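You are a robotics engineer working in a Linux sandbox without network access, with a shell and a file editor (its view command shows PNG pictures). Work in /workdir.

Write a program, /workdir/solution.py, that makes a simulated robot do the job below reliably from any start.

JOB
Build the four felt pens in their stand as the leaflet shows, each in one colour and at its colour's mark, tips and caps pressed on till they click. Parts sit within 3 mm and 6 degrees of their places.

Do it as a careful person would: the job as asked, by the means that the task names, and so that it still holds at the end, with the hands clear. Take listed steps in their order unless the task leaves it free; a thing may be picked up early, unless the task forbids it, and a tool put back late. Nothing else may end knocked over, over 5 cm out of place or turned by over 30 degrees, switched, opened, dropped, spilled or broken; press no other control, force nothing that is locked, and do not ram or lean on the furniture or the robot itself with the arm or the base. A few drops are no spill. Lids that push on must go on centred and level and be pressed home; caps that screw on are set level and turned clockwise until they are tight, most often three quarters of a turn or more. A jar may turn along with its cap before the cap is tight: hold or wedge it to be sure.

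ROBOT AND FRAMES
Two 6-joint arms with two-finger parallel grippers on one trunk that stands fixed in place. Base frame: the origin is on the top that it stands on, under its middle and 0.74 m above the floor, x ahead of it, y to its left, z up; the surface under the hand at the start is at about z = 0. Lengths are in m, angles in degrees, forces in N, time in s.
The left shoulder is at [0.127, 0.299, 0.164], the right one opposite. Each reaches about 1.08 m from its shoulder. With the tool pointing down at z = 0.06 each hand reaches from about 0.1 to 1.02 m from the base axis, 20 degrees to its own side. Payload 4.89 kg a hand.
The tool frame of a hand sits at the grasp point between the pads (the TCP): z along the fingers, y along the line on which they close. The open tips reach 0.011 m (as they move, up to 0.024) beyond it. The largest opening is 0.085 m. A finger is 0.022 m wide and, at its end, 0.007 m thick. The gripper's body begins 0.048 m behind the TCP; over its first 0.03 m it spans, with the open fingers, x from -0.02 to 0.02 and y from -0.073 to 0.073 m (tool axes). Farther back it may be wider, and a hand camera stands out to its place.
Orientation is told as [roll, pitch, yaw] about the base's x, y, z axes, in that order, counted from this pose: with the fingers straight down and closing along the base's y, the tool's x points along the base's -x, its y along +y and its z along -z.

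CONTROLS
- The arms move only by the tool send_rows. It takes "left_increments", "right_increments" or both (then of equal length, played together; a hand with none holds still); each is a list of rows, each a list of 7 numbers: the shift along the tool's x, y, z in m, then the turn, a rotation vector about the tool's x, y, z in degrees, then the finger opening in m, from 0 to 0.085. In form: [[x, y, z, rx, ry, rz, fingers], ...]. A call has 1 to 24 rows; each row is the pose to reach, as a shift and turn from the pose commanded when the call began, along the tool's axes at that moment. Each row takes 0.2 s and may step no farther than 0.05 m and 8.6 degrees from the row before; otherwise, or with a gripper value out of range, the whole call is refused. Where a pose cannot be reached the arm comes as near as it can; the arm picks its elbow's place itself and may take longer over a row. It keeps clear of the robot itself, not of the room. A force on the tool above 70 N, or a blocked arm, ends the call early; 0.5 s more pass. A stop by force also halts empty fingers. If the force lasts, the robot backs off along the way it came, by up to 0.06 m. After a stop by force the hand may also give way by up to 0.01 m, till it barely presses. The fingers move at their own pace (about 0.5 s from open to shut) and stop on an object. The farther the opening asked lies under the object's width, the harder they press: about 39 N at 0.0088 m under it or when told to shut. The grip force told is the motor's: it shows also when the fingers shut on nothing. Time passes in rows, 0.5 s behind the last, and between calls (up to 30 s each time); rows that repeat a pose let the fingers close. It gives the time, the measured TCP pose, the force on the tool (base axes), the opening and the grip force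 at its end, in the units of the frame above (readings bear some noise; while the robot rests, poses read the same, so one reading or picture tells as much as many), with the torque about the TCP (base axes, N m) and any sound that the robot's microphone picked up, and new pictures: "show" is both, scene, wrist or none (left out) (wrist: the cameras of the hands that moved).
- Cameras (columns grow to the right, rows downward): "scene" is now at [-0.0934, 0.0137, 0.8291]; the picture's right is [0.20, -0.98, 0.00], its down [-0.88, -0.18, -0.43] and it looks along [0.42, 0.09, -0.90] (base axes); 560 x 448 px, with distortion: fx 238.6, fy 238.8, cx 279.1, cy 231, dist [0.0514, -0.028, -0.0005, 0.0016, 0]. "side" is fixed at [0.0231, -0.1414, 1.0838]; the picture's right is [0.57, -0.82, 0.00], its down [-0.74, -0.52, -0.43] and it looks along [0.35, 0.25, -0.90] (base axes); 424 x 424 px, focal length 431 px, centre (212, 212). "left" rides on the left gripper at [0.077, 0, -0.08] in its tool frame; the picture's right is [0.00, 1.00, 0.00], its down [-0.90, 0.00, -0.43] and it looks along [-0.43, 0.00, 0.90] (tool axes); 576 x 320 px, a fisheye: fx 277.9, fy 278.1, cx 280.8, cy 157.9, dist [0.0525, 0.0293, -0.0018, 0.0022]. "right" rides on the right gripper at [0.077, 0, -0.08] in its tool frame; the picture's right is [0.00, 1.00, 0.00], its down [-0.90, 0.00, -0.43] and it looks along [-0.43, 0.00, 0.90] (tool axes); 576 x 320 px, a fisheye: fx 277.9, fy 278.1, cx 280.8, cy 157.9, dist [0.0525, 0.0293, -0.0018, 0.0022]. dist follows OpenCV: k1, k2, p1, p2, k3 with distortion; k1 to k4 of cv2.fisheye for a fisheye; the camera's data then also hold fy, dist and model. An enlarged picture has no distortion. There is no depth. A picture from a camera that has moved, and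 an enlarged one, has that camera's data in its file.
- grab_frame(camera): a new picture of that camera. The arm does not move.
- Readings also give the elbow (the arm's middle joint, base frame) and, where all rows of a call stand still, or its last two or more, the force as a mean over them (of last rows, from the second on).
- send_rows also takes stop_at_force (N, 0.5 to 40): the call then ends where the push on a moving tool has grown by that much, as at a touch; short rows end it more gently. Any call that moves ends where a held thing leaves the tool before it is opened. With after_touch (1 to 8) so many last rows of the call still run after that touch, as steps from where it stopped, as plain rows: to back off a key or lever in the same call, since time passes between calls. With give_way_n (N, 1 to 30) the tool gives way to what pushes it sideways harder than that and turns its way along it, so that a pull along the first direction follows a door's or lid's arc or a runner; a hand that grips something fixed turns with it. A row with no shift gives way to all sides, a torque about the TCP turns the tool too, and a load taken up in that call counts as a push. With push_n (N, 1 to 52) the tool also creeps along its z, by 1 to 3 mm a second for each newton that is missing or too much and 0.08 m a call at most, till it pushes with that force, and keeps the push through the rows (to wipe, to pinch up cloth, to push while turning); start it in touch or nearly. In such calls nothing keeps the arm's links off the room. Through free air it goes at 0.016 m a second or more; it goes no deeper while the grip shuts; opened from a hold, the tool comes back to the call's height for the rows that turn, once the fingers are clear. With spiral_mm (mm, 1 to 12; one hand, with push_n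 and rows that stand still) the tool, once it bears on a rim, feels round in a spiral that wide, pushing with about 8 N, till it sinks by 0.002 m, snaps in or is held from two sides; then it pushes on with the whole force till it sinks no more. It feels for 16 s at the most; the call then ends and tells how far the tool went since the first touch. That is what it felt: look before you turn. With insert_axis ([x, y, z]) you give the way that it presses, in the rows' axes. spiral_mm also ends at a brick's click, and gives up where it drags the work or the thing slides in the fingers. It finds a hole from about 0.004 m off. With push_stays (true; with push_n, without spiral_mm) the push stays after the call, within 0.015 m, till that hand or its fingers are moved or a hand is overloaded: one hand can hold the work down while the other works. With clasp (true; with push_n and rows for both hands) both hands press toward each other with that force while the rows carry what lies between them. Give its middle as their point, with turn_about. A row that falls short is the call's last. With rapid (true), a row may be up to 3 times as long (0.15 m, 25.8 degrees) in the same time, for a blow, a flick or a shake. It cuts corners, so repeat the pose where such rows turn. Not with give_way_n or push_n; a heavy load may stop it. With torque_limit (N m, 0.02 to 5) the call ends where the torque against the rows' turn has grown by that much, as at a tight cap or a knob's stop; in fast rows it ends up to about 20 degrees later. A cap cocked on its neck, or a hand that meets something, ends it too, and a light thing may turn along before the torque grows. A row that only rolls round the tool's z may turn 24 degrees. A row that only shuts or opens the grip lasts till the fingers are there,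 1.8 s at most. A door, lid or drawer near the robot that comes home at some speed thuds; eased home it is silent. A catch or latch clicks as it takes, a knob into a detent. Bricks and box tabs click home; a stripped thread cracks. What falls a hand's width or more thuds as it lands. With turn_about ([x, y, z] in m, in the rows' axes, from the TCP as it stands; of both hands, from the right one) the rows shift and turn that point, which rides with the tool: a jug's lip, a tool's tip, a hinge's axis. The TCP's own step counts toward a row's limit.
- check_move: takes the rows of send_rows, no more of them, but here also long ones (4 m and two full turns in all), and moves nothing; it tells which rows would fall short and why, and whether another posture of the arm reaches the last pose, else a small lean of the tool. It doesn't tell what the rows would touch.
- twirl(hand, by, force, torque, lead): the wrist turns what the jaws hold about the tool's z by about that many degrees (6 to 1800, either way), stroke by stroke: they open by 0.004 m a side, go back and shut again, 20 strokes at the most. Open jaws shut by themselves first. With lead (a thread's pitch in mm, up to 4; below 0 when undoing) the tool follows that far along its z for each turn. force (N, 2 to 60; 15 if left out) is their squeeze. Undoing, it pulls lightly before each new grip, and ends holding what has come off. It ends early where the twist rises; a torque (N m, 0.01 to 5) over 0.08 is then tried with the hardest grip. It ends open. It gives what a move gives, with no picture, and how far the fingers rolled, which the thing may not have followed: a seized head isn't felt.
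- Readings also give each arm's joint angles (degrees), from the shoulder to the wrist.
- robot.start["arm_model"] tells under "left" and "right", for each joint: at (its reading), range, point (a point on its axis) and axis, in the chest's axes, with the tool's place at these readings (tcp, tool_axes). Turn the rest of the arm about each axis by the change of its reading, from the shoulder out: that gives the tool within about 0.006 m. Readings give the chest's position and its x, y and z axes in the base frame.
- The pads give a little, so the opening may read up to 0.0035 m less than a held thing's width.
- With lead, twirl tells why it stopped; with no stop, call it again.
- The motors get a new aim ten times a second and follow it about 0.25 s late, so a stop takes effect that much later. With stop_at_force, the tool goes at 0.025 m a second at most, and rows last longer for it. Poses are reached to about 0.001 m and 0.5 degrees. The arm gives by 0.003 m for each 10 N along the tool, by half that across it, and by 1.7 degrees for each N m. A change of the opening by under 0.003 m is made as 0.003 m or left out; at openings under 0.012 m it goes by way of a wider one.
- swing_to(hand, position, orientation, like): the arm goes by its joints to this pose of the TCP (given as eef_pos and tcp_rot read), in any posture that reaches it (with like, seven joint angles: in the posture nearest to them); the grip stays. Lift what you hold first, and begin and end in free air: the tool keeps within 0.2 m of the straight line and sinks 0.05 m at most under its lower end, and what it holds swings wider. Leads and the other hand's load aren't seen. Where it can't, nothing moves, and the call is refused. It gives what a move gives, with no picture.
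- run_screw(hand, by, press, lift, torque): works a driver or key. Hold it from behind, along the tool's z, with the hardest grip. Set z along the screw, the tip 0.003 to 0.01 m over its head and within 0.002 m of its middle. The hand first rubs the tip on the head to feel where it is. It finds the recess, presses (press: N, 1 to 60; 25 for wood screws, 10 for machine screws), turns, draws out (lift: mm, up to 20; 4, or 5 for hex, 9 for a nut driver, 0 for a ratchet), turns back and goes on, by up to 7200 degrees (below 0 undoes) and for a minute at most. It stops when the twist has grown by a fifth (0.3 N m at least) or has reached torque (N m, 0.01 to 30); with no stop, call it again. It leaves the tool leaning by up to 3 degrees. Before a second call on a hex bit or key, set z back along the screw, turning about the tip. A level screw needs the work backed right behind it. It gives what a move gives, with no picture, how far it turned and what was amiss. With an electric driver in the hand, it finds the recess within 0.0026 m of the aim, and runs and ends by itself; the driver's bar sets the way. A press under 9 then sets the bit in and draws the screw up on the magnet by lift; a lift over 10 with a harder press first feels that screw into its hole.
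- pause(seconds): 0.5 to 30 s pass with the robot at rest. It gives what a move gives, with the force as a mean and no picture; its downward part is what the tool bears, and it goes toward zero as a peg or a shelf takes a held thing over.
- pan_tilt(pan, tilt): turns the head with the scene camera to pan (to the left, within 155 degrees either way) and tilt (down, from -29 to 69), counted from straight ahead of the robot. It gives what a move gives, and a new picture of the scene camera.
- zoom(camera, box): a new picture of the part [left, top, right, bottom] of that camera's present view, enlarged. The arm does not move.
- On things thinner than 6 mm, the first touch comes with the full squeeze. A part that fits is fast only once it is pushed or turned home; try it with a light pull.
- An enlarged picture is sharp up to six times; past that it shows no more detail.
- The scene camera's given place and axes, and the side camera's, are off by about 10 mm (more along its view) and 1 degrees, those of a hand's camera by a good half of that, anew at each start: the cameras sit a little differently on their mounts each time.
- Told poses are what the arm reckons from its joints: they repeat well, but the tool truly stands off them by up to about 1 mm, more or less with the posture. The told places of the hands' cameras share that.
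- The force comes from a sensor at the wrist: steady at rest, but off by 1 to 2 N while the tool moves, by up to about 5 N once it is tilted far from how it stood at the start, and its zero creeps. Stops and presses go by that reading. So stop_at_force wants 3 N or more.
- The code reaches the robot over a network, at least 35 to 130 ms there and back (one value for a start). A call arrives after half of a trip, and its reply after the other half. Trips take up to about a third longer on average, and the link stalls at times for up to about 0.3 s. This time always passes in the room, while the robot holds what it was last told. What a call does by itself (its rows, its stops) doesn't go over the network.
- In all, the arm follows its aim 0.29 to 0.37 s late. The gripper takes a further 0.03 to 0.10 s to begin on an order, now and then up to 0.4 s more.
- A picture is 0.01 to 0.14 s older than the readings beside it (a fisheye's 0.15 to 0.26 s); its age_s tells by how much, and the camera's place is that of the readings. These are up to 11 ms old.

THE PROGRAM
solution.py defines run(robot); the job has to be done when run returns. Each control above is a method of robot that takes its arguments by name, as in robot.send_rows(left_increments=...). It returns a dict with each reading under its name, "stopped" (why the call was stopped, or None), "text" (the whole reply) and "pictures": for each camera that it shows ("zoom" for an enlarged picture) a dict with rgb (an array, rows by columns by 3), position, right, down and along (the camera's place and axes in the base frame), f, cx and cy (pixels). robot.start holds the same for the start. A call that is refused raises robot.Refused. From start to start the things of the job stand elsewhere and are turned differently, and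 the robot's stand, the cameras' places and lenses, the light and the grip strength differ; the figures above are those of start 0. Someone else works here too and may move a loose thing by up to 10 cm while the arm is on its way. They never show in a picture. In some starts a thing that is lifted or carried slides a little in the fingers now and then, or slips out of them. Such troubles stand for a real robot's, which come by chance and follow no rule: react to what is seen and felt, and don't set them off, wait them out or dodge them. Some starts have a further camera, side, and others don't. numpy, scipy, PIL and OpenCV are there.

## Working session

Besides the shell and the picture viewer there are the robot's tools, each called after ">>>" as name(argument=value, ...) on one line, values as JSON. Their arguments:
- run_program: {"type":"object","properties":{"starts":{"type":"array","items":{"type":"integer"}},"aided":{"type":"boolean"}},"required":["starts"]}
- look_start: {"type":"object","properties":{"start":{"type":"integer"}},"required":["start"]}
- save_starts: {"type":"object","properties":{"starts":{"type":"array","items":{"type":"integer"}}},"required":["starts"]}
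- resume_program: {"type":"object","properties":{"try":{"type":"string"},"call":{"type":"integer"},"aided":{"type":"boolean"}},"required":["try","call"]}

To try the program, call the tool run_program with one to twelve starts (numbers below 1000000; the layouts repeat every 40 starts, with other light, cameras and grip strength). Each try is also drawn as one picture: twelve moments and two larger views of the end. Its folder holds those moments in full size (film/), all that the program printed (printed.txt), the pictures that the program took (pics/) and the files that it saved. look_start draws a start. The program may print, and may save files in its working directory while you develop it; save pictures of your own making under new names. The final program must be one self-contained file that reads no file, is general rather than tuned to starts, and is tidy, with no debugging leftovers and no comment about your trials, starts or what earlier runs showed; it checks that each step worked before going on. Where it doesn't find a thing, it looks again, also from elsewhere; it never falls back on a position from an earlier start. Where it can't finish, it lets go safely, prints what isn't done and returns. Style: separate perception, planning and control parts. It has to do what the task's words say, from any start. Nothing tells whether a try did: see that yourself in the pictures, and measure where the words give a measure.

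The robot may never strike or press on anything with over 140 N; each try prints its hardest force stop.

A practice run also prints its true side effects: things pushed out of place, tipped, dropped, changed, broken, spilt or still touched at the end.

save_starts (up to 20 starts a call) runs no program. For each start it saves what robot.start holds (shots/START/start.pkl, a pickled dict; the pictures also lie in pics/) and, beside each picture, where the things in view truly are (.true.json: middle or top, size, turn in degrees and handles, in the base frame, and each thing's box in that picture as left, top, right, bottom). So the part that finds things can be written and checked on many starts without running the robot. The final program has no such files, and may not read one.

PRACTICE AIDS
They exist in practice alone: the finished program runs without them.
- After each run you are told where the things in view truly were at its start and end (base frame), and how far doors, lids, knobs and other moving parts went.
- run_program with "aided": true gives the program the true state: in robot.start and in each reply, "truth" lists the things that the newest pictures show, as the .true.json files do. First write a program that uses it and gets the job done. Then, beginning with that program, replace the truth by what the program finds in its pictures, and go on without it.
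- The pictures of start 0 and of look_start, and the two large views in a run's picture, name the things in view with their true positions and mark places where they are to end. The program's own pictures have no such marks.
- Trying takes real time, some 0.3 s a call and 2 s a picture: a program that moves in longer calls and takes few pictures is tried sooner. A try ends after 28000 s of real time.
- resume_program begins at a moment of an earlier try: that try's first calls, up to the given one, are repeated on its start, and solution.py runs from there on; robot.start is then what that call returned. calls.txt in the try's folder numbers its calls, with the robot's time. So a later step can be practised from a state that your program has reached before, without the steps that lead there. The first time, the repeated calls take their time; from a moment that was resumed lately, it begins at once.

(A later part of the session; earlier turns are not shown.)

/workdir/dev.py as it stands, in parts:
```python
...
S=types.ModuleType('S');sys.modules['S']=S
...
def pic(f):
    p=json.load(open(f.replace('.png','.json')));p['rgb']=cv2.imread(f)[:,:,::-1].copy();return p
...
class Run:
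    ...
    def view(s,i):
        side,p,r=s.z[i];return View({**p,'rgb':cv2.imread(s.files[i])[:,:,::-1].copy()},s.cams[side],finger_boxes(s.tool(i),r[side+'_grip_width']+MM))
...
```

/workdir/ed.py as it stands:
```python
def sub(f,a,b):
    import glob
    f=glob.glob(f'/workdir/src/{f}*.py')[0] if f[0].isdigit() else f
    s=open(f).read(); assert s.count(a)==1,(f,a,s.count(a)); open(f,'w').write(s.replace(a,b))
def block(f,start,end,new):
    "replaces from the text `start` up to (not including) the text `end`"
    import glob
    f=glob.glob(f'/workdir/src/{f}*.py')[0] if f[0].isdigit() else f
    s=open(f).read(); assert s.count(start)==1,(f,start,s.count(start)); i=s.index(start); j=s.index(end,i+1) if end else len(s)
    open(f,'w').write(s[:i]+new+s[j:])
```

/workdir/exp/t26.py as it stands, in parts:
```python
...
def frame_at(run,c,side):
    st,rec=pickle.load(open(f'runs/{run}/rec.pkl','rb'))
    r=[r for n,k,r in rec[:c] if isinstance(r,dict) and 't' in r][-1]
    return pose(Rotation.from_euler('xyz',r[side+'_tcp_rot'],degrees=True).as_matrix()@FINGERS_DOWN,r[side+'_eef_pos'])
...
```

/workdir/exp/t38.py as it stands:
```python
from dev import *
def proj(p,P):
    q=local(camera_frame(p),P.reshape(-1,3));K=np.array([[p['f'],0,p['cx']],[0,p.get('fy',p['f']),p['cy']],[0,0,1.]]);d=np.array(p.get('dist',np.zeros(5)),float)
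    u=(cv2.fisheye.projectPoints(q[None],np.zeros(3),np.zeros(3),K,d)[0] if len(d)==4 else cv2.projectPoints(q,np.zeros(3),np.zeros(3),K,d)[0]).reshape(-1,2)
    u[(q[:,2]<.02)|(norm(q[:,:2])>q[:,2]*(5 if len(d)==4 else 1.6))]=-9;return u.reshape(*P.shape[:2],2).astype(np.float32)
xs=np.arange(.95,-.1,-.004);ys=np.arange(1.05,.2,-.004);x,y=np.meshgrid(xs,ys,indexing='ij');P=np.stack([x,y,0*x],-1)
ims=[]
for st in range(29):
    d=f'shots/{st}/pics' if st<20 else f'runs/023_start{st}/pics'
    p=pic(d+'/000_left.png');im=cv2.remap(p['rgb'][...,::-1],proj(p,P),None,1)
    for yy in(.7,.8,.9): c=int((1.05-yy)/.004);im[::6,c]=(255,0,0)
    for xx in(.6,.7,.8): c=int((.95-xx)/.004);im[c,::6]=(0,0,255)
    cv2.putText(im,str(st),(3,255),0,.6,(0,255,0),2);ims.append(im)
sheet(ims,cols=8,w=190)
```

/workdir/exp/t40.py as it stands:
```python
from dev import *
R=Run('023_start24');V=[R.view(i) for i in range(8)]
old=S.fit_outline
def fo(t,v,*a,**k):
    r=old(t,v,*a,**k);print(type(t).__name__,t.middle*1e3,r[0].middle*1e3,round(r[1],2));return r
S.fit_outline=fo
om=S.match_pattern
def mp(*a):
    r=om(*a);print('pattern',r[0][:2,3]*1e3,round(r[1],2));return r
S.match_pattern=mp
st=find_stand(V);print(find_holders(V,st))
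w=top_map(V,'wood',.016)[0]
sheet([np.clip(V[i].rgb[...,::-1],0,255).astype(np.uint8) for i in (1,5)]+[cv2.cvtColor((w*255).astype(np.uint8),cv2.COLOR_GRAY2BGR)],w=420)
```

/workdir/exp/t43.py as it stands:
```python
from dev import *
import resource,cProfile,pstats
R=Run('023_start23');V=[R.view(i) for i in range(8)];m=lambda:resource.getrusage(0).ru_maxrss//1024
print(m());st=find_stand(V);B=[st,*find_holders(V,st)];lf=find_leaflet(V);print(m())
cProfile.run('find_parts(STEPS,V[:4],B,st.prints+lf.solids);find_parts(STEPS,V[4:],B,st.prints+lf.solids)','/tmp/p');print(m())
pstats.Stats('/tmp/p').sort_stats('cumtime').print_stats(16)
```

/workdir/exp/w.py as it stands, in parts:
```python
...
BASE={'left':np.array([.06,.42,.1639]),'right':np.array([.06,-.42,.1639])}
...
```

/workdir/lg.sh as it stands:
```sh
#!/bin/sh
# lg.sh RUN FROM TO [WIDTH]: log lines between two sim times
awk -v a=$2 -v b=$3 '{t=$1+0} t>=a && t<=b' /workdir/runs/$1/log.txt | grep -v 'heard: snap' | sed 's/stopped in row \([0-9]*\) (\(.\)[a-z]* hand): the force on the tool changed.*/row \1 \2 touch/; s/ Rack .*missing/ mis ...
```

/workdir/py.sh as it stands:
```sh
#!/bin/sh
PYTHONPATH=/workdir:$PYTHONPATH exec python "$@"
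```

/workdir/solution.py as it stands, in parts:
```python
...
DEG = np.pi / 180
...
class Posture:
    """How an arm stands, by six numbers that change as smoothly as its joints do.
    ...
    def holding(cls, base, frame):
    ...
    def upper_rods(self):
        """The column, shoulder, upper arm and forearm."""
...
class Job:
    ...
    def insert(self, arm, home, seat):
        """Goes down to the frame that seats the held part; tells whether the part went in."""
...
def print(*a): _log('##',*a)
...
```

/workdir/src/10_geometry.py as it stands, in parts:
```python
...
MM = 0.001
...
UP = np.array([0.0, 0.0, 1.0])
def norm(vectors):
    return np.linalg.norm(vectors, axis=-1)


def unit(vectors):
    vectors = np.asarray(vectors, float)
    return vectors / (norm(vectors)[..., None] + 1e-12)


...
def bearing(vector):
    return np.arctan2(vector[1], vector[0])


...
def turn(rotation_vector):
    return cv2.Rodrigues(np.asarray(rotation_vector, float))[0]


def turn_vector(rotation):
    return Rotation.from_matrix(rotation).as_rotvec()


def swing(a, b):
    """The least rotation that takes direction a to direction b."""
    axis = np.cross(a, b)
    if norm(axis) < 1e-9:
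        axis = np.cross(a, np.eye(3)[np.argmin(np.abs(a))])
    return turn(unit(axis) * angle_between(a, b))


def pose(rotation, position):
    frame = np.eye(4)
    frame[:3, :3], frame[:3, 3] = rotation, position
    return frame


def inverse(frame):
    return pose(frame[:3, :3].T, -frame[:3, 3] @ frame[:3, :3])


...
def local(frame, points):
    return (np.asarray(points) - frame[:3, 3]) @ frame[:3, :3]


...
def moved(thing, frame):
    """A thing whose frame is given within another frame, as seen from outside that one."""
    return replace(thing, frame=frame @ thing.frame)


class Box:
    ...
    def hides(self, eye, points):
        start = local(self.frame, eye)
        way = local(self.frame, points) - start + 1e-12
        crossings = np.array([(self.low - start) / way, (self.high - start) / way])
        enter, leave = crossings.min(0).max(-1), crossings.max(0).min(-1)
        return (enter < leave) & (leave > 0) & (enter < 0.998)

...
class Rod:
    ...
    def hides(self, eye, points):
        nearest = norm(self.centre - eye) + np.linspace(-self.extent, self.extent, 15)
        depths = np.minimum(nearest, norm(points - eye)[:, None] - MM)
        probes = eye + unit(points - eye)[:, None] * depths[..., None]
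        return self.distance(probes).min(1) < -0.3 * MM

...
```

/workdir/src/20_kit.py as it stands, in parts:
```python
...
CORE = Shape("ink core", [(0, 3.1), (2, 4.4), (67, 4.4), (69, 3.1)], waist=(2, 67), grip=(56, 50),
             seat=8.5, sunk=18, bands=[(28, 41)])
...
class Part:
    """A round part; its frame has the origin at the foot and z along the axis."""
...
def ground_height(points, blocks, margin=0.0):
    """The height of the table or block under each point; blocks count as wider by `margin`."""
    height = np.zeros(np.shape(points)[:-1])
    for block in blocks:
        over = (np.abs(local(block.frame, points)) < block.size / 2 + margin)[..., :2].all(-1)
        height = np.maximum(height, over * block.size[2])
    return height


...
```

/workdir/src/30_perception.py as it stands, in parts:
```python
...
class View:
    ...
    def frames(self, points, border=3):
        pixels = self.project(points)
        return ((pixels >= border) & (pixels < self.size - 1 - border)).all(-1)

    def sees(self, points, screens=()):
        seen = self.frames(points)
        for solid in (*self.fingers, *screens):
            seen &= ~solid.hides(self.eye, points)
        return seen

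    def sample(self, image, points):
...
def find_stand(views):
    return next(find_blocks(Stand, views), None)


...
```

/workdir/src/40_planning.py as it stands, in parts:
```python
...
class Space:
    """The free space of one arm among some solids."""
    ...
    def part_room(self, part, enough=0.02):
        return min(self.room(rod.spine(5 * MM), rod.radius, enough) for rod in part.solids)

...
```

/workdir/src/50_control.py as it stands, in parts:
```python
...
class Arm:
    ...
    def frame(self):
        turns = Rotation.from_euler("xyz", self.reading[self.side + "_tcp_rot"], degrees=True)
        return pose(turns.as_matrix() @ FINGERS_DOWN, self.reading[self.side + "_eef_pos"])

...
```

```bash
cd /workdir && cat > /tmp/e8.py <<'EOF'
from ed import *
sub('10','    return np.linalg.norm(vectors, axis=-1)','    return np.sqrt(np.einsum("...i,...i", vectors, vectors))')
sub('20','''        over = (np.abs(local(block.frame, points)) < block.size / 2 + margin)[..., :2].all(-1)
        height = np.maximum(height, over * block.size[2])
    return height''','''        x, y = np.abs(block.frame[:3, :2].T @ flat.T + inverse(block.frame)[:2, 3:]) - margin
        over = (x < block.size[0] / 2) & (y < block.size[1] / 2)
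        height = np.maximum(height, over * block.size[2])
    return height.reshape(np.shape(points)[:-1])''')
sub('20','''    height = np.zeros(np.shape(points)[:-1])
''','''    flat = np.reshape(points, (-1, 3))
    height = np.zeros(len(flat))
''')
sub('30','''        seen = self.frames(points)
        for solid in (*self.fingers, *screens):
            seen &= ~solid.hides(self.eye, points)
        return seen
''','''        seen, solids = self.frames(points), [*self.fingers, *screens]
        if solids and seen.any():
            offsets = np.array([solid.centre for solid in solids]) - self.eye
            ahead = (offsets @ unit(points - self.eye).T).max(1)
            for solid, aside in zip(solids, norm(offsets) ** 2 - ahead ** 2):
                if aside < solid.extent ** 2:
                    seen &= ~solid.hides(self.eye, points)
        return seen
''')
EOF
./py.sh /tmp/e8.py; OMP_NUM_THREADS=1 ./py.sh exp/t43.py | grep -v '^$' | cut -c1-130 | tail -15; grep -n "norm(" src/*.py | grep -v "norm([a-z_]*)" | wc -l
```

```text
        1    0.000    0.000   16.512   16.512 <string>:1(<module>)
        2    0.000    0.000   16.512    8.256 /workdir/src/30_perception.py:528(find_parts)
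        8    0.080    0.010    8.529    1.066 /workdir/src/30_perception.py:384(loose_guesses)
      281    0.003    0.000    7.801    0.028 /workdir/src/30_perception.py:462(refine_part)
      281    0.044    0.000    7.373    0.026 /workdir/src/30_perception.py:184(fit_outline)
       10    0.001    0.000    6.954    0.695 /workdir/src/30_perception.py:535(try_out)
     4694    0.077    0.000    6.810    0.001 /workdir/src/30_perception.py:151(measure_outline)
     6344    0.013    0.000    4.714    0.001 /workdir/src/20_kit.py:149(outline)
     6344    0.911    0.000    4.702    0.001 /workdir/src/20_kit.py:48(outline)
      240    0.100    0.000    3.887    0.016 /workdir/src/30_perception.py:371(rough_scores)
    25108    2.149    0.000    3.217    0.000 /workdir/src/30_perception.py:67(project)
    14676    0.020    0.000    2.781    0.000 /workdir/src/30_perception.py:92(sample)
      386    1.003    0.003    2.520    0.007 /workdir/src/30_perception.py:339(is_supported)
      560    0.252    0.000    2.120    0.004 /workdir/src/30_perception.py:350(contour_match)
    49465    0.343    0.000    2.051    0.000 /workdir/src/20_kit.py:61(add_ring)
36
```

>>> run_program(starts=[8,2,19,20,21,22,24,25,27,29])

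```text
start 8: the program ran to its end; ended at 1448 s after 875 calls; force stops 0; side effects: none; picture: runs/024_start8/film.png
truly, at the start (base frame, m): pen stand middle [0.285, 0.017, 0.015], turned 128.0 degrees; felt pen barrel middle [0.341, 0.253, 0.048], turned -95.0 degrees; ink core middle [0.282, 0.315, 0.039], turned -95.0 degrees; felt pen barrel middle [0.351, 0.365, 0.048], turned -95.0 degrees; ink core middle [0.272, 0.203, 0.039], turned -95.0 degrees; felt pen barrel middle [0.336, 0.197, 0.048], turned -95.0 degrees; ink core middle [0.287, 0.37, 0.039], turned -95.0 degrees; felt pen barrel middle [0.346, 0.309, 0.048], turned -95.0 degrees; ink core middle [0.277, 0.259, 0.039], turned -95.0 degrees; felt pen cap middle [0.367, -0.214, 0.025], turned -155.0 degrees; felt pen tip middle [0.234, -0.28, 0.007], turned -130.0 degrees; felt pen cap middle [0.321, -0.174, 0.025], turned -177.0 degrees; felt pen cap middle [0.313, -0.301, 0.025], turned -159.0 degrees; felt pen tip middle [0.196, -0.181, 0.007], turned -148.0 degrees; felt pen cap middle [0.434, -0.34, 0.008], turned -52.0 degrees; pen leaflet middle [0.596, 0.127, 0.133], turned -84.0 degrees
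truly, at the end (base frame, m): pen stand middle [0.285, 0.017, 0.015], turned 128.0 degrees; felt pen barrel middle [0.327, -0.049, 0.048], turned -47.0 degrees; ink core middle [0.327, -0.05, 0.047], turned -50.0 degrees; felt pen barrel middle [0.295, -0.008, 0.048], turned -50.0 degrees; ink core middle [0.295, -0.008, 0.047], turned -74.0 degrees; felt pen barrel middle [0.263, 0.033, 0.048], turned -48.0 degrees; ink core middle [0.263, 0.033, 0.047], turned -110.0 degrees; felt pen barrel middle [0.231, 0.073, 0.048], turned -47.0 degrees; ink core middle [0.231, 0.073, 0.047], turned -73.0 degrees; felt pen cap middle [0.326, -0.048, 0.105], turned 128.0 degrees; felt pen tip middle [0.295, -0.009, 0.103], turned -90.0 degrees; felt pen cap middle [0.294, -0.007, 0.105], turned 128.0 degrees; felt pen cap middle [0.262, 0.034, 0.105], turned 128.0 degrees; felt pen tip middle [0.231, 0.074, 0.103], turned 60.0 degrees; felt pen cap middle [0.23, 0.074, 0.105], turned 128.0 degrees; yellow t-shirt middle [0.232, 0.584, 0.035], its own corners (two of the hem, then the upper outer ends) [[0.206, 0.644, 0.001], [0.254, 0.593, 0.001], [0.22, 0.481, 0.002], [0.192, 0.56, 0.001]], the middle of its top edge [0.211, 0.568, 0.077], 17% lying open
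1448s c875 z95 All four pens are built. (0 setbacks, cpu 63)

start 2: the program ran to its end; ended at 1479 s after 945 calls; force stops 0; side effects: none; picture: runs/024_start2/film.png
truly, at the start (base frame, m): pen stand middle [0.337, 0.179, 0.015], turned 9.0 degrees; felt pen barrel middle [0.339, 0.359, 0.048], turned -93.0 degrees; ink core middle [0.278, 0.419, 0.039], turned -93.0 degrees; felt pen barrel middle [0.345, 0.471, 0.048], turned -93.0 degrees; ink core middle [0.272, 0.307, 0.039], turned -93.0 degrees; felt pen barrel middle [0.336, 0.303, 0.048], turned -93.0 degrees; ink core middle [0.281, 0.475, 0.039], turned -93.0 degrees; felt pen barrel middle [0.342, 0.415, 0.048], turned -93.0 degrees; ink core middle [0.275, 0.363, 0.039], turned -93.0 degrees; felt pen tip middle [0.208, -0.247, 0.007], turned -59.0 degrees; felt pen cap middle [0.332, -0.133, 0.025], turned 15.0 degrees; felt pen tip middle [0.205, -0.164, 0.007], turned 157.0 degrees; felt pen cap middle [0.328, -0.069, 0.025], turned -31.0 degrees; felt pen tip middle [0.215, -0.106, 0.007], turned -25.0 degrees; felt pen cap middle [0.348, -0.183, 0.041], turned 0.0 degrees; felt pen tip middle [0.201, -0.066, 0.007], turned 74.0 degrees
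truly, at the end (base frame, m): pen stand middle [0.337, 0.179, 0.015], turned 9.0 degrees; felt pen barrel middle [0.259, 0.174, 0.048], turned -18.0 degrees; ink core middle [0.258, 0.174, 0.047], turned 163.0 degrees; felt pen barrel middle [0.31, 0.183, 0.048], turned -17.0 degrees; ink core middle [0.311, 0.182, 0.047], turned -31.0 degrees; felt pen barrel middle [0.361, 0.191, 0.048], turned -17.0 degrees; ink core middle [0.362, 0.191, 0.047], turned 128.0 degrees; felt pen barrel middle [0.413, 0.2, 0.048], turned -17.0 degrees; ink core middle [0.413, 0.2, 0.047], turned 136.0 degrees; felt pen tip middle [0.259, 0.174, 0.104], turned -122.0 degrees; felt pen cap middle [0.26, 0.174, 0.105], turned 9.0 degrees; felt pen tip middle [0.31, 0.183, 0.103], turned -94.0 degrees; felt pen cap middle [0.312, 0.183, 0.105], turned 8.0 degrees; felt pen tip middle [0.362, 0.191, 0.103], turned -75.0 degrees; felt pen cap middle [0.363, 0.192, 0.105], turned 11.0 degrees; felt pen tip middle [0.413, 0.2, 0.103], turned -90.0 degrees
812s c515 z61 the black tip is not where it was. | 1479s c945 z108 All four pens are built. (1 setbacks, cpu 75)

start 19: the program ran to its end; ended at 1547 s after 946 calls; force stops 0; side effects: none; picture: runs/024_start19/film.png
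truly, at the start (base frame, m): pen stand middle [0.342, 0.077, 0.015], turned -5.0 degrees; felt pen barrel middle [0.343, 0.294, 0.048], turned -97.0 degrees; ink core middle [0.287, 0.358, 0.039], turned -97.0 degrees; felt pen barrel middle [0.357, 0.405, 0.048], turned -97.0 degrees; ink core middle [0.273, 0.247, 0.039], turned -97.0 degrees; felt pen barrel middle [0.336, 0.239, 0.048], turned -97.0 degrees; ink core middle [0.294, 0.413, 0.039], turned -97.0 degrees; felt pen barrel middle [0.35, 0.35, 0.048], turned -97.0 degrees; ink core middle [0.28, 0.302, 0.039], turned -97.0 degrees; felt pen tip middle [0.283, -0.289, 0.027], turned -90.0 degrees; felt pen cap middle [0.348, -0.177, 0.041], turned 0.0 degrees; felt pen tip middle [0.225, -0.199, 0.007], turned 144.0 degrees; felt pen cap middle [0.354, -0.103, 0.025], turned -140.0 degrees; felt pen tip middle [0.196, -0.155, 0.007], turned 80.0 degrees; felt pen cap middle [0.375, -0.216, 0.025], turned 35.0 degrees; felt pen tip middle [0.237, -0.11, 0.007], turned -119.0 degrees
truly, at the end (base frame, m): pen stand middle [0.342, 0.077, 0.015], turned -5.0 degrees; felt pen barrel middle [0.266, 0.092, 0.048], turned -34.0 degrees; ink core middle [0.266, 0.092, 0.047], turned -135.0 degrees; felt pen barrel middle [0.317, 0.087, 0.048], turned -35.0 degrees; ink core middle [0.317, 0.086, 0.047], turned -53.0 degrees; felt pen barrel middle [0.369, 0.082, 0.048], turned -36.0 degrees; ink core middle [0.369, 0.081, 0.047], turned -49.0 degrees; felt pen barrel middle [0.421, 0.078, 0.048], turned -35.0 degrees; ink core middle [0.421, 0.078, 0.047], turned -54.0 degrees; felt pen tip middle [0.266, 0.092, 0.103], turned 15.0 degrees; felt pen cap middle [0.267, 0.092, 0.105], turned -5.0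 degrees; felt pen tip middle [0.317, 0.087, 0.103], turned -105.0 degrees; felt pen cap middle [0.319, 0.087, 0.105], turned -6.0 degrees; felt pen tip middle [0.369, 0.082, 0.103], turned -92.0 degrees; felt pen cap middle [0.37, 0.082, 0.105], turned -6.0 degrees; felt pen tip middle [0.42, 0.078, 0.103], turned -105.0 degrees
1193s c735 z83 the hand was stopped on its way. | 1547s c946 z109 All four pens are built. (1 setbacks, cpu 72)

start 20: the program ran to its end; ended at 1428 s after 909 calls; force stops 0; side effects: none; picture: runs/024_start20/film.png
truly, at the start (base frame, m): pen stand middle [0.28, -0.009, 0.015], turned 64.0 degrees; felt pen barrel middle [0.347, 0.26, 0.048], turned -90.0 degrees; ink core middle [0.283, 0.316, 0.039], turned -90.0 degrees; felt pen barrel middle [0.347, 0.372, 0.048], turned -90.0 degrees; ink core middle [0.283, 0.204, 0.039], turned -90.0 degrees; felt pen barrel middle [0.347, 0.204, 0.048], turned -90.0 degrees; ink core middle [0.283, 0.372, 0.039], turned -90.0 degrees; felt pen barrel middle [0.347, 0.316, 0.048], turned -90.0 degrees; ink core middle [0.283, 0.26, 0.039], turned -90.0 degrees; felt pen tip middle [0.213, -0.364, 0.007], turned -160.0 degrees; felt pen cap middle [0.375, -0.202, 0.025], turned 38.0 degrees; felt pen tip middle [0.227, -0.29, 0.007], turned 103.0 degrees; felt pen cap middle [0.411, -0.135, 0.008], turned -22.0 degrees; felt pen tip middle [0.283, -0.227, 0.027], turned -90.0 degrees; felt pen cap middle [0.423, -0.307, 0.008], turned -87.0 degrees; felt pen tip middle [0.283, -0.171, 0.027], turned -90.0 degrees
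truly, at the end (base frame, m): pen stand middle [0.28, -0.009, 0.015], turned 64.0 degrees; felt pen barrel middle [0.238, -0.075, 0.048], turned -91.0 degrees; ink core middle [0.239, -0.075, 0.047], turned -52.0 degrees; felt pen barrel middle [0.261, -0.029, 0.048], turned -45.0 degrees; ink core middle [0.261, -0.029, 0.047], turned -45.0 degrees; felt pen barrel middle [0.284, 0.018, 0.048], turned -90.0 degrees; ink core middle [0.284, 0.018, 0.047], turned 128.0 degrees; felt pen barrel middle [0.307, 0.065, 0.048], turned -23.0 degrees; ink core middle [0.307, 0.065, 0.047], turned 16.0 degrees; felt pen tip middle [0.238, -0.075, 0.103], turned -120.0 degrees; felt pen cap middle [0.239, -0.074, 0.105], turned 65.0 degrees; felt pen tip middle [0.261, -0.029, 0.103], turned -31.0 degrees; felt pen cap middle [0.262, -0.028, 0.105], turned 66.0 degrees; felt pen tip middle [0.284, 0.018, 0.103], turned 30.0 degrees; felt pen cap middle [0.285, 0.019, 0.105], turned 64.0 degrees; felt pen tip middle [0.307, 0.065, 0.103], turned -150.0 degrees
1428s c909 z97 All four pens are built. (0 setbacks, cpu 65)

start 21: the program ran to its end; ended at 1501 s after 946 calls; force stops 0; side effects: none; picture: runs/024_start21/film.png
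truly, at the start (base frame, m): pen stand middle [0.26, -0.007, 0.015], turned -17.0 degrees; felt pen barrel middle [0.338, 0.204, 0.048], turned -100.0 degrees; ink core middle [0.285, 0.27, 0.039], turned -100.0 degrees; felt pen barrel middle [0.357, 0.315, 0.048], turned -100.0 degrees; ink core middle [0.266, 0.16, 0.039], turned -100.0 degrees; felt pen barrel middle [0.329, 0.149, 0.048], turned -100.0 degrees; ink core middle [0.294, 0.326, 0.039], turned -100.0 degrees; felt pen barrel middle [0.348, 0.26, 0.048], turned -100.0 degrees; ink core middle [0.275, 0.215, 0.039], turned -100.0 degrees; felt pen tip middle [0.234, -0.329, 0.007], turned 161.0 degrees; felt pen cap middle [0.425, -0.202, 0.008], turned -86.0 degrees; felt pen tip middle [0.283, -0.283, 0.027], turned -90.0 degrees; felt pen cap middle [0.416, -0.158, 0.008], turned -148.0 degrees; felt pen tip middle [0.283, -0.227, 0.027], turned -90.0 degrees; felt pen cap middle [0.414, -0.281, 0.008], turned 39.0 degrees; felt pen tip middle [0.283, -0.171, 0.027], turned -90.0 degrees
truly, at the end (base frame, m): pen stand middle [0.26, -0.008, 0.015], turned -17.0 degrees; felt pen barrel middle [0.188, 0.023, 0.048], turned -31.0 degrees; ink core middle [0.188, 0.023, 0.047], turned -82.0 degrees; felt pen barrel middle [0.237, 0.007, 0.048], turned -54.0 degrees; ink core middle [0.238, 0.007, 0.047], turned -62.0 degrees; felt pen barrel middle [0.287, -0.008, 0.048], turned -40.0 degrees; ink core middle [0.287, -0.007, 0.047], turned -63.0 degrees; felt pen barrel middle [0.337, -0.023, 0.048], turned -55.0 degrees; ink core middle [0.336, -0.023, 0.047], turned -67.0 degrees; felt pen tip middle [0.188, 0.023, 0.103], turned 0.0 degrees; felt pen cap middle [0.189, 0.023, 0.105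], turned -16.0 degrees; felt pen tip middle [0.237, 0.007, 0.103], turned -15.0 degrees; felt pen cap middle [0.238, 0.007, 0.105], turned -18.0 degrees; felt pen tip middle [0.287, -0.008, 0.103], turned -45.0 degrees; felt pen cap middle [0.289, -0.008, 0.105], turned -16.0 degrees; felt pen tip middle [0.337, -0.023, 0.103], turned -31.0 degrees
64s c41 z7 the stand is nowhere to be seen. | 1501s c946 z117 All four pens are built. (1 setbacks, cpu 101)

start 22: the program ran to its end; ended at 1547 s after 958 calls; force stops 0; side effects: none; picture: runs/024_start22/film.png
truly, at the start (base frame, m): pen stand middle [0.335, 0.075, 0.015], turned 7.0 degrees; felt pen barrel middle [0.336, 0.251, 0.048], turned -109.0 degrees; ink core middle [0.293, 0.325, 0.039], turned -109.0 degrees; felt pen barrel middle [0.372, 0.357, 0.048], turned -109.0 degrees; ink core middle [0.257, 0.219, 0.039], turned -109.0 degrees; felt pen barrel middle [0.318, 0.198, 0.048], turned -109.0 degrees; ink core middle [0.312, 0.378, 0.039], turned -109.0 degrees; felt pen barrel middle [0.354, 0.304, 0.048], turned -109.0 degrees; ink core middle [0.275, 0.272, 0.039], turned -109.0 degrees; felt pen tip middle [0.232, -0.316, 0.007], turned -86.0 degrees; felt pen cap middle [0.405, -0.226, 0.008], turned 18.0 degrees; felt pen tip middle [0.283, -0.283, 0.027], turned -90.0 degrees; felt pen cap middle [0.344, -0.151, 0.025], turned -114.0 degrees; felt pen tip middle [0.283, -0.227, 0.027], turned -90.0 degrees; felt pen cap middle [0.348, -0.283, 0.041], turned 0.0 degrees; felt pen tip middle [0.237, -0.159, 0.007], turned -106.0 degrees
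truly, at the end (base frame, m): pen stand middle [0.335, 0.075, 0.015], turned 7.0 degrees; felt pen barrel middle [0.256, 0.073, 0.048], turned -33.0 degrees; ink core middle [0.257, 0.073, 0.047], turned -66.0 degrees; felt pen barrel middle [0.308, 0.08, 0.048], turned -49.0 degrees; ink core middle [0.308, 0.08, 0.047], turned -39.0 degrees; felt pen barrel middle [0.36, 0.085, 0.048], turned -34.0 degrees; ink core middle [0.36, 0.085, 0.047], turned -39.0 degrees; felt pen barrel middle [0.412, 0.092, 0.048], turned -49.0 degrees; ink core middle [0.411, 0.092, 0.047], turned -42.0 degrees; felt pen tip middle [0.256, 0.073, 0.103], turned -135.0 degrees; felt pen cap middle [0.258, 0.074, 0.105], turned 7.0 degrees; felt pen tip middle [0.308, 0.08, 0.103], turned 0.0 degrees; felt pen cap middle [0.31, 0.08, 0.105], turned 7.0 degrees; felt pen cap middle [0.361, 0.086, 0.105], turned 6.0 degrees; felt pen tip middle [0.412, 0.092, 0.103], turned 105.0 degrees; felt pen cap middle [0.413, 0.092, 0.105], turned 6.0 degrees
837s c488 z59 the blue tip is not where it was. | 1547s c958 z108 All four pens are built. (1 setbacks, cpu 75)

start 24: the program ran to its end; ended at 1613 s after 959 calls; force stops 0; side effects: none; picture: runs/024_start24/film.png
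truly, at the start (base frame, m): pen stand middle [0.268, -0.01, 0.015], turned -131.0 degrees; felt pen barrel middle [0.341, 0.222, 0.048], turned -78.0 degrees; ink core middle [0.267, 0.264, 0.039], turned -78.0 degrees; felt pen barrel middle [0.318, 0.332, 0.048], turned -78.0 degrees; ink core middle [0.29, 0.154, 0.039], turned -78.0 degrees; felt pen barrel middle [0.353, 0.168, 0.048], turned -78.0 degrees; ink core middle [0.255, 0.319, 0.039], turned -78.0 degrees; felt pen barrel middle [0.329, 0.277, 0.048], turned -78.0 degrees; ink core middle [0.279, 0.209, 0.039], turned -78.0 degrees; felt pen tip middle [0.235, -0.421, 0.007], turned -90.0 degrees; felt pen cap middle [0.411, -0.267, 0.008], turned 84.0 degrees; felt pen tip middle [0.283, -0.333, 0.027], turned -90.0 degrees; felt pen cap middle [0.327, -0.173, 0.009], turned -74.0 degrees; felt pen tip middle [0.283, -0.277, 0.027], turned -90.0 degrees; felt pen cap middle [0.422, -0.325, 0.008], turned 36.0 degrees; felt pen tip middle [0.217, -0.243, 0.007], turned -173.0 degrees
truly, at the end (base frame, m): pen stand middle [0.268, -0.01, 0.015], turned -131.0 degrees; felt pen barrel middle [0.326, 0.043, 0.048], turned 42.0 degrees; ink core middle [0.326, 0.043, 0.047], turned -27.0 degrees; felt pen barrel middle [0.291, 0.004, 0.048], turned -33.0 degrees; ink core middle [0.292, 0.004, 0.047], turned -32.0 degrees; felt pen barrel middle [0.257, -0.035, 0.048], turned -94.0 degrees; ink core middle [0.257, -0.034, 0.047], turned 157.0 degrees; felt pen barrel middle [0.223, -0.074, 0.048], turned -47.0 degrees; ink core middle [0.223, -0.074, 0.047], turned -52.0 degrees; felt pen tip middle [0.326, 0.043, 0.104], turned 45.0 degrees; felt pen cap middle [0.325, 0.042, 0.105], turned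 -131.0 degrees; felt pen tip middle [0.291, 0.004, 0.103], turned 46.0 degrees; felt pen cap middle [0.291, 0.003, 0.105], turned -129.0 degrees; felt pen tip middle [0.257, -0.035, 0.103], turned 45.0 degrees; felt pen cap middle [0.256, -0.036, 0.105], turned -130.0 degrees; felt pen tip middle [0.222, -0.074, 0.103], turned 135.0 degrees
1613s c959 z100 All four pens are built. (0 setbacks, cpu 64)

start 25: the program ran to its end; ended at 1664 s after 1003 calls; force stops 0; side effects: none; picture: runs/024_start25/film.png
truly, at the start (base frame, m): pen stand middle [0.234, 0.088, 0.015], turned -82.0 degrees; felt pen barrel middle [0.297, 0.307, 0.048], turned -90.0 degrees; ink core middle [0.233, 0.363, 0.039], turned -90.0 degrees; felt pen barrel middle [0.297, 0.419, 0.048], turned -90.0 degrees; ink core middle [0.233, 0.251, 0.039], turned -90.0 degrees; felt pen barrel middle [0.297, 0.251, 0.048], turned -90.0 degrees; ink core middle [0.233, 0.419, 0.039], turned -90.0 degrees; felt pen barrel middle [0.297, 0.363, 0.048], turned -90.0 degrees; ink core middle [0.233, 0.307, 0.039], turned -90.0 degrees; felt pen tip middle [0.184, -0.329, 0.007], turned 57.0 degrees; felt pen cap middle [0.306, -0.146, 0.025], turned 59.0 degrees; felt pen tip middle [0.163, -0.252, 0.007], turned 138.0 degrees; felt pen cap middle [0.264, -0.08, 0.019], turned -177.0 degrees; felt pen tip middle [0.187, -0.161, 0.007], turned -72.0 degrees; felt pen cap middle [0.357, -0.235, 0.01], turned -162.0 degrees; felt pen tip middle [0.137, -0.124, 0.007], turned 170.0 degrees
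truly, at the end (base frame, m): pen stand middle [0.234, 0.088, 0.015], turned -82.0 degrees; felt pen barrel middle [0.231, 0.166, 0.048], turned -59.0 degrees; felt pen barrel middle [0.238, 0.114, 0.048], turned -12.0 degrees; felt pen barrel middle [0.246, 0.063, 0.048], turned -61.0 degrees; felt pen barrel middle [0.253, 0.012, 0.048], turned -107.0 degrees; felt pen tip middle [0.231, 0.166, 0.103], turned -1.0 degrees; felt pen cap middle [0.231, 0.165, 0.105], turned -81.0 degrees; felt pen tip middle [0.238, 0.114, 0.103], turned -90.0 degrees; felt pen cap middle [0.238, 0.113, 0.105], turned -81.0 degrees; felt pen tip middle [0.246, 0.063, 0.103], turned 89.0 degrees; felt pen cap middle [0.246, 0.062, 0.105], turned -81.0 degrees; felt pen tip middle [0.253, 0.012, 0.103], turned 163.0 degrees; felt pen cap middle [0.253, 0.011, 0.105], turned -82.0 degrees; barrel block middle [0.265, 0.335, 0.011], turned -90.0 degrees; yellow t-shirt middle [0.182, 0.634, 0.035], its own corners (two of the hem, then the upper outer ends) [[0.156, 0.694, 0.001], [0.204, 0.643, 0.001], [0.17, 0.531, 0.002], [0.142, 0.61, 0.001]], the middle of its top edge [0.161, 0.618, 0.077], 17% lying open
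1664s c1003 z114 All four pens are built. (0 setbacks, cpu 76)

start 27: the program ran to its end; ended at 1435 s after 893 calls; force stops 0; side effects: none; picture: runs/024_start27/film.png
truly, at the start (base frame, m): pen stand middle [0.33, 0.129, 0.015], turned 133.0 degrees; felt pen barrel middle [0.322, 0.35, 0.048], turned -90.0 degrees; ink core middle [0.258, 0.406, 0.039], turned -90.0 degrees; felt pen barrel middle [0.322, 0.462, 0.048], turned -90.0 degrees; ink core middle [0.258, 0.294, 0.039], turned -90.0 degrees; felt pen barrel middle [0.322, 0.294, 0.048], turned -90.0 degrees; ink core middle [0.258, 0.462, 0.039], turned -90.0 degrees; felt pen barrel middle [0.322, 0.406, 0.048], turned -90.0 degrees; ink core middle [0.258, 0.35, 0.039], turned -90.0 degrees; felt pen tip middle [0.213, -0.24, 0.007], turned 64.0 degrees; felt pen cap middle [0.312, -0.117, 0.025], turned 70.0 degrees; felt pen tip middle [0.23, -0.196, 0.007], turned -47.0 degrees; felt pen cap middle [0.358, -0.009, 0.01], turned -70.0 degrees; felt pen tip middle [0.191, -0.121, 0.007], turned -13.0 degrees; felt pen cap middle [0.331, -0.166, 0.024], turned 142.0 degrees; felt pen tip middle [0.283, -0.071, 0.027], turned -90.0 degrees
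truly, at the end (base frame, m): pen stand middle [0.33, 0.129, 0.015], turned 133.0 degrees; felt pen barrel middle [0.377, 0.067, 0.048], turned -32.0 degrees; ink core middle [0.377, 0.066, 0.047], turned 76.0 degrees; felt pen barrel middle [0.342, 0.105, 0.048], turned -59.0 degrees; ink core middle [0.342, 0.104, 0.047], turned -73.0 degrees; felt pen barrel middle [0.306, 0.143, 0.048], turned -30.0 degrees; ink core middle [0.307, 0.143, 0.047], turned 112.0 degrees; felt pen barrel middle [0.271, 0.18, 0.048], turned -31.0 degrees; ink core middle [0.271, 0.18, 0.047], turned -163.0 degrees; felt pen tip middle [0.377, 0.067, 0.103], turned -147.0 degrees; felt pen cap middle [0.376, 0.068, 0.105], turned 134.0 degrees; felt pen tip middle [0.342, 0.104, 0.103], turned -91.0 degrees; felt pen cap middle [0.341, 0.106, 0.105], turned 133.0 degrees; felt pen tip middle [0.306, 0.143, 0.103], turned -135.0 degrees; felt pen cap middle [0.306, 0.144, 0.105], turned 133.0 degrees; felt pen cap middle [0.27, 0.181, 0.105], turned 132.0 degrees
217s c121 z22 the hand was stopped on its way. | 1434s c893 z103 All four pens are built. (1 setbacks, cpu 78)

start 29: the program ran to its end; ended at 1955 s after 1106 calls; force stops 0; side effects: none; picture: runs/024_start29/film.png
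truly, at the start (base frame, m): pen stand middle [0.212, 0.157, 0.015], turned 174.0 degrees; felt pen barrel middle [0.243, 0.327, 0.048], turned -97.0 degrees; ink core middle [0.187, 0.391, 0.039], turned -97.0 degrees; felt pen barrel middle [0.257, 0.438, 0.048], turned -97.0 degrees; ink core middle [0.172, 0.28, 0.039], turned -97.0 degrees; felt pen barrel middle [0.236, 0.271, 0.048], turned -97.0 degrees; ink core middle [0.194, 0.446, 0.039], turned -97.0 degrees; felt pen barrel middle [0.25, 0.382, 0.048], turned -97.0 degrees; ink core middle [0.179, 0.335, 0.039], turned -97.0 degrees; felt pen tip middle [0.182, -0.225, 0.027], turned -91.0 degrees; felt pen cap middle [0.249, -0.114, 0.041], turned -1.0 degrees; felt pen tip middle [0.183, -0.169, 0.027], turned -91.0 degrees; felt pen cap middle [0.219, -0.068, 0.025], turned -111.0 degrees; felt pen tip middle [0.142, -0.12, 0.007], turned -143.0 degrees; felt pen cap middle [0.293, -0.183, 0.009], turned -173.0 degrees; felt pen tip middle [0.134, -0.078, 0.007], turned 122.0 degrees
truly, at the end (base frame, m): pen stand middle [0.212, 0.157, 0.015], turned 174.0 degrees; felt pen barrel middle [0.289, 0.14, 0.048], turned 160.0 degrees; ink core middle [0.289, 0.141, 0.047], turned 116.0 degrees; felt pen barrel middle [0.237, 0.146, 0.048], turned 81.0 degrees; ink core middle [0.238, 0.146, 0.047], turned 102.0 degrees; felt pen barrel middle [0.186, 0.152, 0.048], turned 100.0 degrees; ink core middle [0.186, 0.152, 0.047], turned -165.0 degrees; felt pen barrel middle [0.134, 0.157, 0.048], turned 143.0 degrees; ink core middle [0.134, 0.157, 0.047], turned -27.0 degrees; felt pen tip middle [0.289, 0.14, 0.103], turned -106.0 degrees; felt pen cap middle [0.288, 0.14, 0.105], turned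 173.0 degrees; felt pen tip middle [0.237, 0.146, 0.103], turned -16.0 degrees; felt pen cap middle [0.236, 0.146, 0.105], turned 174.0 degrees; felt pen tip middle [0.186, 0.151, 0.103], turned 90.0 degrees; felt pen cap middle [0.184, 0.152, 0.105], turned 173.0 degrees; felt pen tip middle [0.134, 0.157, 0.104], turned -164.0 degrees
573s c319 z42 LEANT ['the left upper arm leant on something, up to 9 N'] | 1474s c814 z90 the hand cannot get there. | 1839s c1028 z116 the hand cannot get there. | 1955s c1106 z128 All four pens are built. (3 setbacks, cpu 91)
```

```bash
cd /workdir && cp solution.py runs/good_024.py; awk 'NR%8==1' /tmp/load.txt | head -6 | xargs; ./lg.sh 024_start29 540 585 130; grep -B3 'cannot get' runs/024_start29/log.txt | cut -c1-130; ./lg.sh 024_start27 200 330 130 | head -16;  grep -B3 'stopped on' runs/024_start19/log.txt | cut -c1-130; python exp/ins.py 024 | grep -E 'tries \['
cat > exp/t44.py <<'EOF'
import sys;sys.path.insert(0,'/workdir/exp')
from t26 import *
R=Run('024_start29')
for c in range(312,324):
    n,k,r=R.rec[c]
    if n!='send_rows': continue
    f=frame_at('024_start29',c+1,'left');p=Posture.holding(BASE['left'],f)
    print(c+1,f[:3,3]*1e3,'elbow',np.array(r['left_elbow'])*1e3,'model',(p.upper_rods[3].centre-p.upper_rods[3].half*p.upper_rods[3].axis)*1e3,'az',round(p.values[0]/DEG),r['left_joint angles'])
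EOF
./py.sh exp/t44.py; sed 's/023_start24/024_start21/; s/print(find_holders(V,st))//; s/(1,5)/(3,7)/' exp/t40.py > exp/t45.py; ./py.sh exp/t45.py
```

```text
19:08:04 344 0.41 1 19:10:04 986 0.22 17 19:12:05 2524 0.58 21 19:14:05 3414 8.50 21 19:16:06 3165 3.42 21 19:18:06 3298 0.90 21
540s c303 z41 DONE green ink core 0
540s c303 z41 inspect blue ink core [178.4 335.5 38.3] yaw 41 pitch 89.8 moved [0.0 0.0 0.0]
551s c309 z42   confirm left blue ink core [-1.0 0.0 0.2] 0.93 tilt 45 open [20.8]
563s c316 z42 pick True left blue ink core w [8.4] [44.1 -0.5 63.8][-0.71 0.00 -0.71]
573s c319 z42 ## LEANT ['the left upper arm leant on something, up to 9 N']
580s c323 z43   held 0.75 foot [2.4 -0.4 -3.8] tilt [-0.0 2.4 0.0]
580s c323 z43   seat [131.9 157.4 11.9] stand 0.74 [-0.3 -0.8 0.1] pen 0.85 [-0.6 0.1 0.0]
1456s c804 z89   seat [133.7 157.0 80.2] stand 0.62 [-0.3 -0.7 -0.3] pen 0.90 [-0.0 0.4 0.1]
1463s c807 z89 insert True blue cap off [0.4 -0.4 1.0] F [-1.1 2.4 -0.1]
1474s c814 z90   clip -149.6 blue cap [133.5 157.2 104.4] yaw 14 pitch 90.0 0.79
1474s c814 z90 ## Looking again, since the hand cannot get there.
--
1789s c1002 z114   clip -17.5 black cap [185.1 151.8 104.1] yaw -57 pitch 90.0 0.74
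1814s c1015 z115   clip -13.6 black cap [185.0 151.4 104.1] yaw 2 pitch 90.0 0.77
1839s c1028 z116   clip -10.5 black cap [184.8 151.6 104.2] yaw -61 pitch 90.0 0.76
1839s c1028 z116 ## Looking again, since the hand cannot get there.
200s c111 z22   confirm left red barrel [0.6 1.1 0.3] 0.84 tilt 0 open [29.0]
212s c118 z22 pick True left red barrel w [16.0] [-0.1 -0.4 82.3][0.00 0.00 -1.00]
216s c120 z22   stop: stopped in row 17 (left hand): the held thing left the tool; the commanded pose is now the measured one
216s c120 z22   heard: thud
217s c121 z22 ## Looking again, since the hand was stopped on its way.
217s c121 z22   last fits {'Stand': 1.0, 'Board': 1.0, 'Part': 0.84} red barrel [321.6 461.4 48.2] yaw 92 pitch 89.1 0.84
264s c158 z30   seen red-cap:0.93 blu-bar:0.89 bla-ink:0.89 blu-ink:0.88 bla-tip:0.87 gre-ink:0.86 red-tip:0.86 red-ink:0.83 gre-c
264s c158 z30   seen red-cap:0.87 blu-cap:0.86 bla-tip:0.84 bla-cap:0.82 gre-tip:0.82 gre-cap:0.73 blu-tip:0.64 red-tip:0.58
264s c158 z30 stock Stand [329.0 129.7 0.0] 133.1 missing []
264s c158 z30 inspect red barrel [385.4 302.5 43.8] yaw -11 pitch 89.9 moved [0.0 0.0 0.0]
303s c166 z31   confirm left red barrel [-0.0 -0.3 -0.2] 0.72 tilt 0 open [29.0]
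314s c173 z31 pick True left red barrel w [16.7] [0.2 0.4 82.1][-0.01 -0.00 -1.00]
320s c177 z32   held 0.78 foot [0.1 -0.1 -0.3] tilt [-0.3 0.4 0.0]
320s c177 z32   seat [340.8 105.1 3.8] stand 0.90 [-0.1 -0.1 -0.2]
326s c180 z32 insert True red barrel off [-0.3 -0.1 0.7] F [0.0 -0.3 0.5]
1188s c732 z83 pick True right blue cap w [18.5] [17.2 -0.1 42.6][-0.71 -0.00 -0.71]
1192s c734 z83   stop: stopped in row 16 (right hand): the held thing left the tool; the commanded pose is now the measured one
1192s c734 z83   heard: thud
1193s c735 z83 ## Looking again, since the hand was stopped on its way.
barrel 40 tries [(1, 38), (2, 1), (3, 1)]
ink 40 tries [(1, 40)]
tip 40 tries [(1, 40)]
cap 40 tries [(1, 40)]
313 [187.1 325.6  80.3] elbow [ -1.2 431.  585. ] model [  0.5 438.  584.3] az -17 [16.9, -8.3, 0.0, 141.3, 91.5, 109.4, 159.1]
314 [187.1 325.6  80.3] elbow [ -1.2 431.  585. ] model [  0.5 438.  584.3] az -17 [16.9, -8.3, 0.0, 141.3, 91.5, 109.4, 159.1]
315 [187.1 325.6  80.3] elbow [ -1.2 431.  585. ] model [  0.5 438.  584.3] az -17 [16.9, -8.3, 0.0, 141.3, 91.5, 109.4, 159.1]
316 [187.1 325.6 123. ] elbow [-40.2 443.1 577. ] model [-38.2 449.8 576.3] az -17 [16.9, -13.9, 0.0, 137.4, 82.1, 109.4, 159.1]
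318 [171.2 291.  218.1] elbow [-89.  456.9 559.9] model [-87.1 464.3 560.2] az -17 [16.7, -21.2, 0.0, 125.5, 63.0, 100.1, 88.0]
319 [150.9 214.1 217.9] elbow [-89.9 457.1 560. ] model [-88.6 464.2 559.6] az -17 [16.6, -21.3, 0.0, 125.4, 63.5, 81.1, -59.2]
320 [146.5 162.7 217.4] elbow [-86.1 456.1 562. ] model [-84.2 462.6 561.4] az -16 [16.4, -20.7, 0.0, 126.7, 65.4, 68.6, -153.6]
321 [146.6 161.6 189.4] elbow [-76.1 453.  564.9] model [-74.1 459.3 565.3] az -16 [16.3, -19.2, 0.0, 130.2, 70.4, 68.3, -156.8]
324 [144.9 160.1 168.8] elbow [-56.9 446.  572. ] model [-54.7 453.1 571.8] az -16 [16.1, -16.3, 0.0, 132.2, 72.9, 67.6, -157.9]
pattern [260.7  -9.3] 0.81
Stand [260.7  -9.3  30. ] [259.9  -8.4  29.7] 1.0
Stand [259.9  -8.4  29.7] [259.9  -8.4  29.7] 1.0
```

View /workdir/pics/m.png

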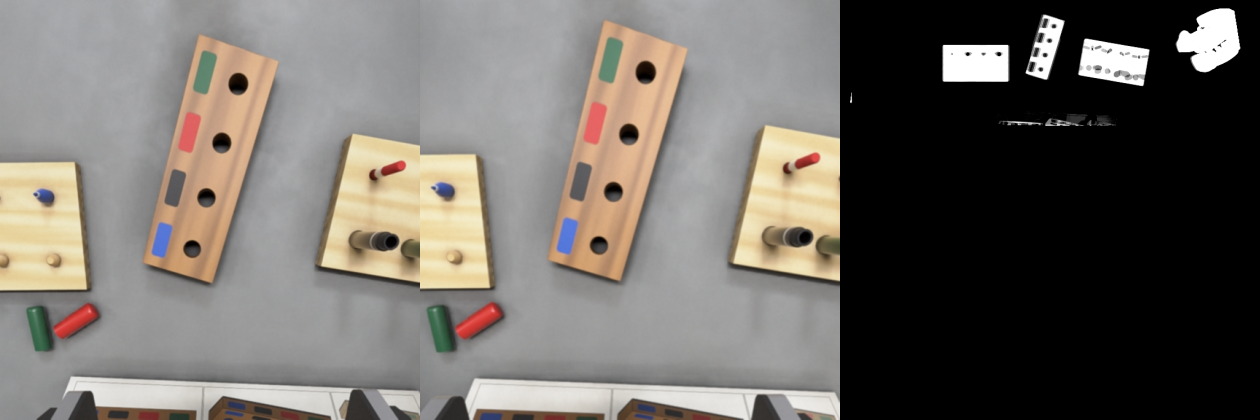

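```bash
cd /workdir; cat > exp/t46.py <<'EOF'
import sys;sys.path.insert(0,'/workdir/exp')
from t26 import *
R=Run('024_start29');n,k,r=R.rec[318];f0=frame_at('024_start29',318,'left')
load=Part(CORE,'',pose(swing(UP,unit([-.71,0,-.71])),np.array([44.1,0,63.8])*MM))
o=[]
for row in k['left_increments']:
    f=f0@pose(turn(np.array(row[3:6])*DEG),row[:3]);p=Posture.holding(BASE['left'],f)
    o.append([Space(BASE['left'],[r]).part_room(moved(load,f),.2)*1e3 for r in p.upper_rods[:3]])
print('load to own arm',np.min(o,0))
R=Run('024_start21')
for c in R.cams.values(): print(c.correction[:3,3]*1e3,turn_vector(c.correction[:3,:3])/DEG);c.correction=np.eye(4)
V=[R.view(i) for i in range(8)]
old=S.fit_outline
def fo(t,v,*a,**k):
    r=old(t,v,*a,**k);print(t.middle*1e3,round(bearing(t.frame[:3,0])/DEG),r[0].middle*1e3,round(r[1],2));return r
S.fit_outline=fo;find_stand(V);print();find_stand(V[:4]);print();find_stand(V[4:])
exec(open('exp/t38.py').read().split('xs=')[0])
for st in range(30):
    d=f'shots/{st}/pics' if st<20 else glob.glob(f'runs/02[34]_start{st}/pics')[-1]
    p=pic(d+'/000_left.png');o=[]
    for corner,out,al in(([.55,.46,0],[1,0,0],[0,1,0]),([.48,.6,0],[0,1,0],[.8,0,0])):
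        steps=np.arange(0,.3,.002);P=corner+steps[:,None,None]*out+np.linspace(0,.16,30)[:,None]*al
        pr=np.median(cv2.remap(p['rgb'].astype(np.float32),proj(p,P),None,1,borderMode=1).sum(2),1);q=pr[6:]/pr[:-6];o+=[f'{np.dot(corner,out)+steps[3+q.argmax()]:.3f}({q.max():.2f})']
    print(st,*o,end=' | ')
EOF
./py.sh exp/t46.py
```

```text
load to own arm [76.9 13.6 23.6]
[-3.1 -1.7 -2.4] [-0.  -0.4  0.4]
[ 6.4 -0.1 10.3] [-0.  -0.1  0.4]
[257.4 -12.7  30. ] -16 [257.8 -18.   26.4] 0.25
[257.8 -18.   26.4] -17 [257.8 -18.   26.4] 0.26
[267.4 249.3  30. ] -100 [269.6 248.9  36.8] 0.22
[269.6 248.9  36.8] -99 [269.6 248.9  36.8] 0.22
[ 265.4 -256.7   30. ] -92 [ 264.6 -253.6   25.6] 0.17
[ 264.6 -253.6   25.6] -90 [ 264.7 -253.6   25.5] 0.17
[ 323.4 -272.7   30. ] -92 [ 321.7 -271.1   33.9] 0.11
[ 321.7 -271.1   33.9] -93 [ 321.6 -271.2   34.5] 0.1
[361.4 241.3  30. ] 80 [360.2 241.6  33. ] 0.23
[360.2 241.6  33. ] 81 [360.2 241.5  33.1] 0.23

[263.4  -4.2  30. ] -16 [261.9  -4.   26.6] 0.83
[261.9  -4.   26.6] -17 [261.9  -4.   26.6] 0.81

[256.2 -14.7  30. ] -16 [256.8 -15.1  39.6] 1.0
[256.8 -15.1  39.6] -17 [256.8 -15.1  39.6] 1.0
0 0.748(1.30) 0.852(1.32) | 1 0.722(1.38) 0.764(1.28) | 2 0.736(1.50) 0.846(1.33) | 3 0.748(1.39) 0.806(1.34) | 4 0.684(1.47) 0.790(1.29) | 5 0.734(1.38) 0.792(1.26) | 6 0.744(1.61) 0.860(1.41) | 7 0.728(1.39) 0.744(1.23) | 8 0.728(1.41) 0.734(1.25) | 9 0.734(1.39) 0.852(1.35) | 10 0.736(1.37) 0.766(1.29) | 11 0.744(1.35) 0.754(1.31) | 12 0.686(1.48) 0.794(1.30) | 13 0.738(1.39) 0.782(1.29) | 14 0.736(1.43) 0.780(1.41) | 15 0.748(1.41) 0.696(1.38) | 16 0.740(1.42) 0.744(1.26) | 17 0.736(1.40) 0.760(1.26) | 18 0.750(1.78) 0.748(1.32) | 19 0.740(1.34) 0.800(1.21) | 20 0.730(1.48) 0.740(1.26) | 21 0.736(1.44) 0.750(1.37) | 22 0.746(1.74) 0.754(1.31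) | 23 0.732(1.29) 0.834(1.23) | 24 0.724(1.37) 0.688(1.28) | 25 0.698(1.50) 0.796(1.37) | 26 0.744(1.47) 0.792(1.36) | 27 0.734(1.48) 0.840(1.36) | 28 0.750(1.44) 0.760(1.40) | 29 0.626(1.39) 0.850(1.22) | 
```

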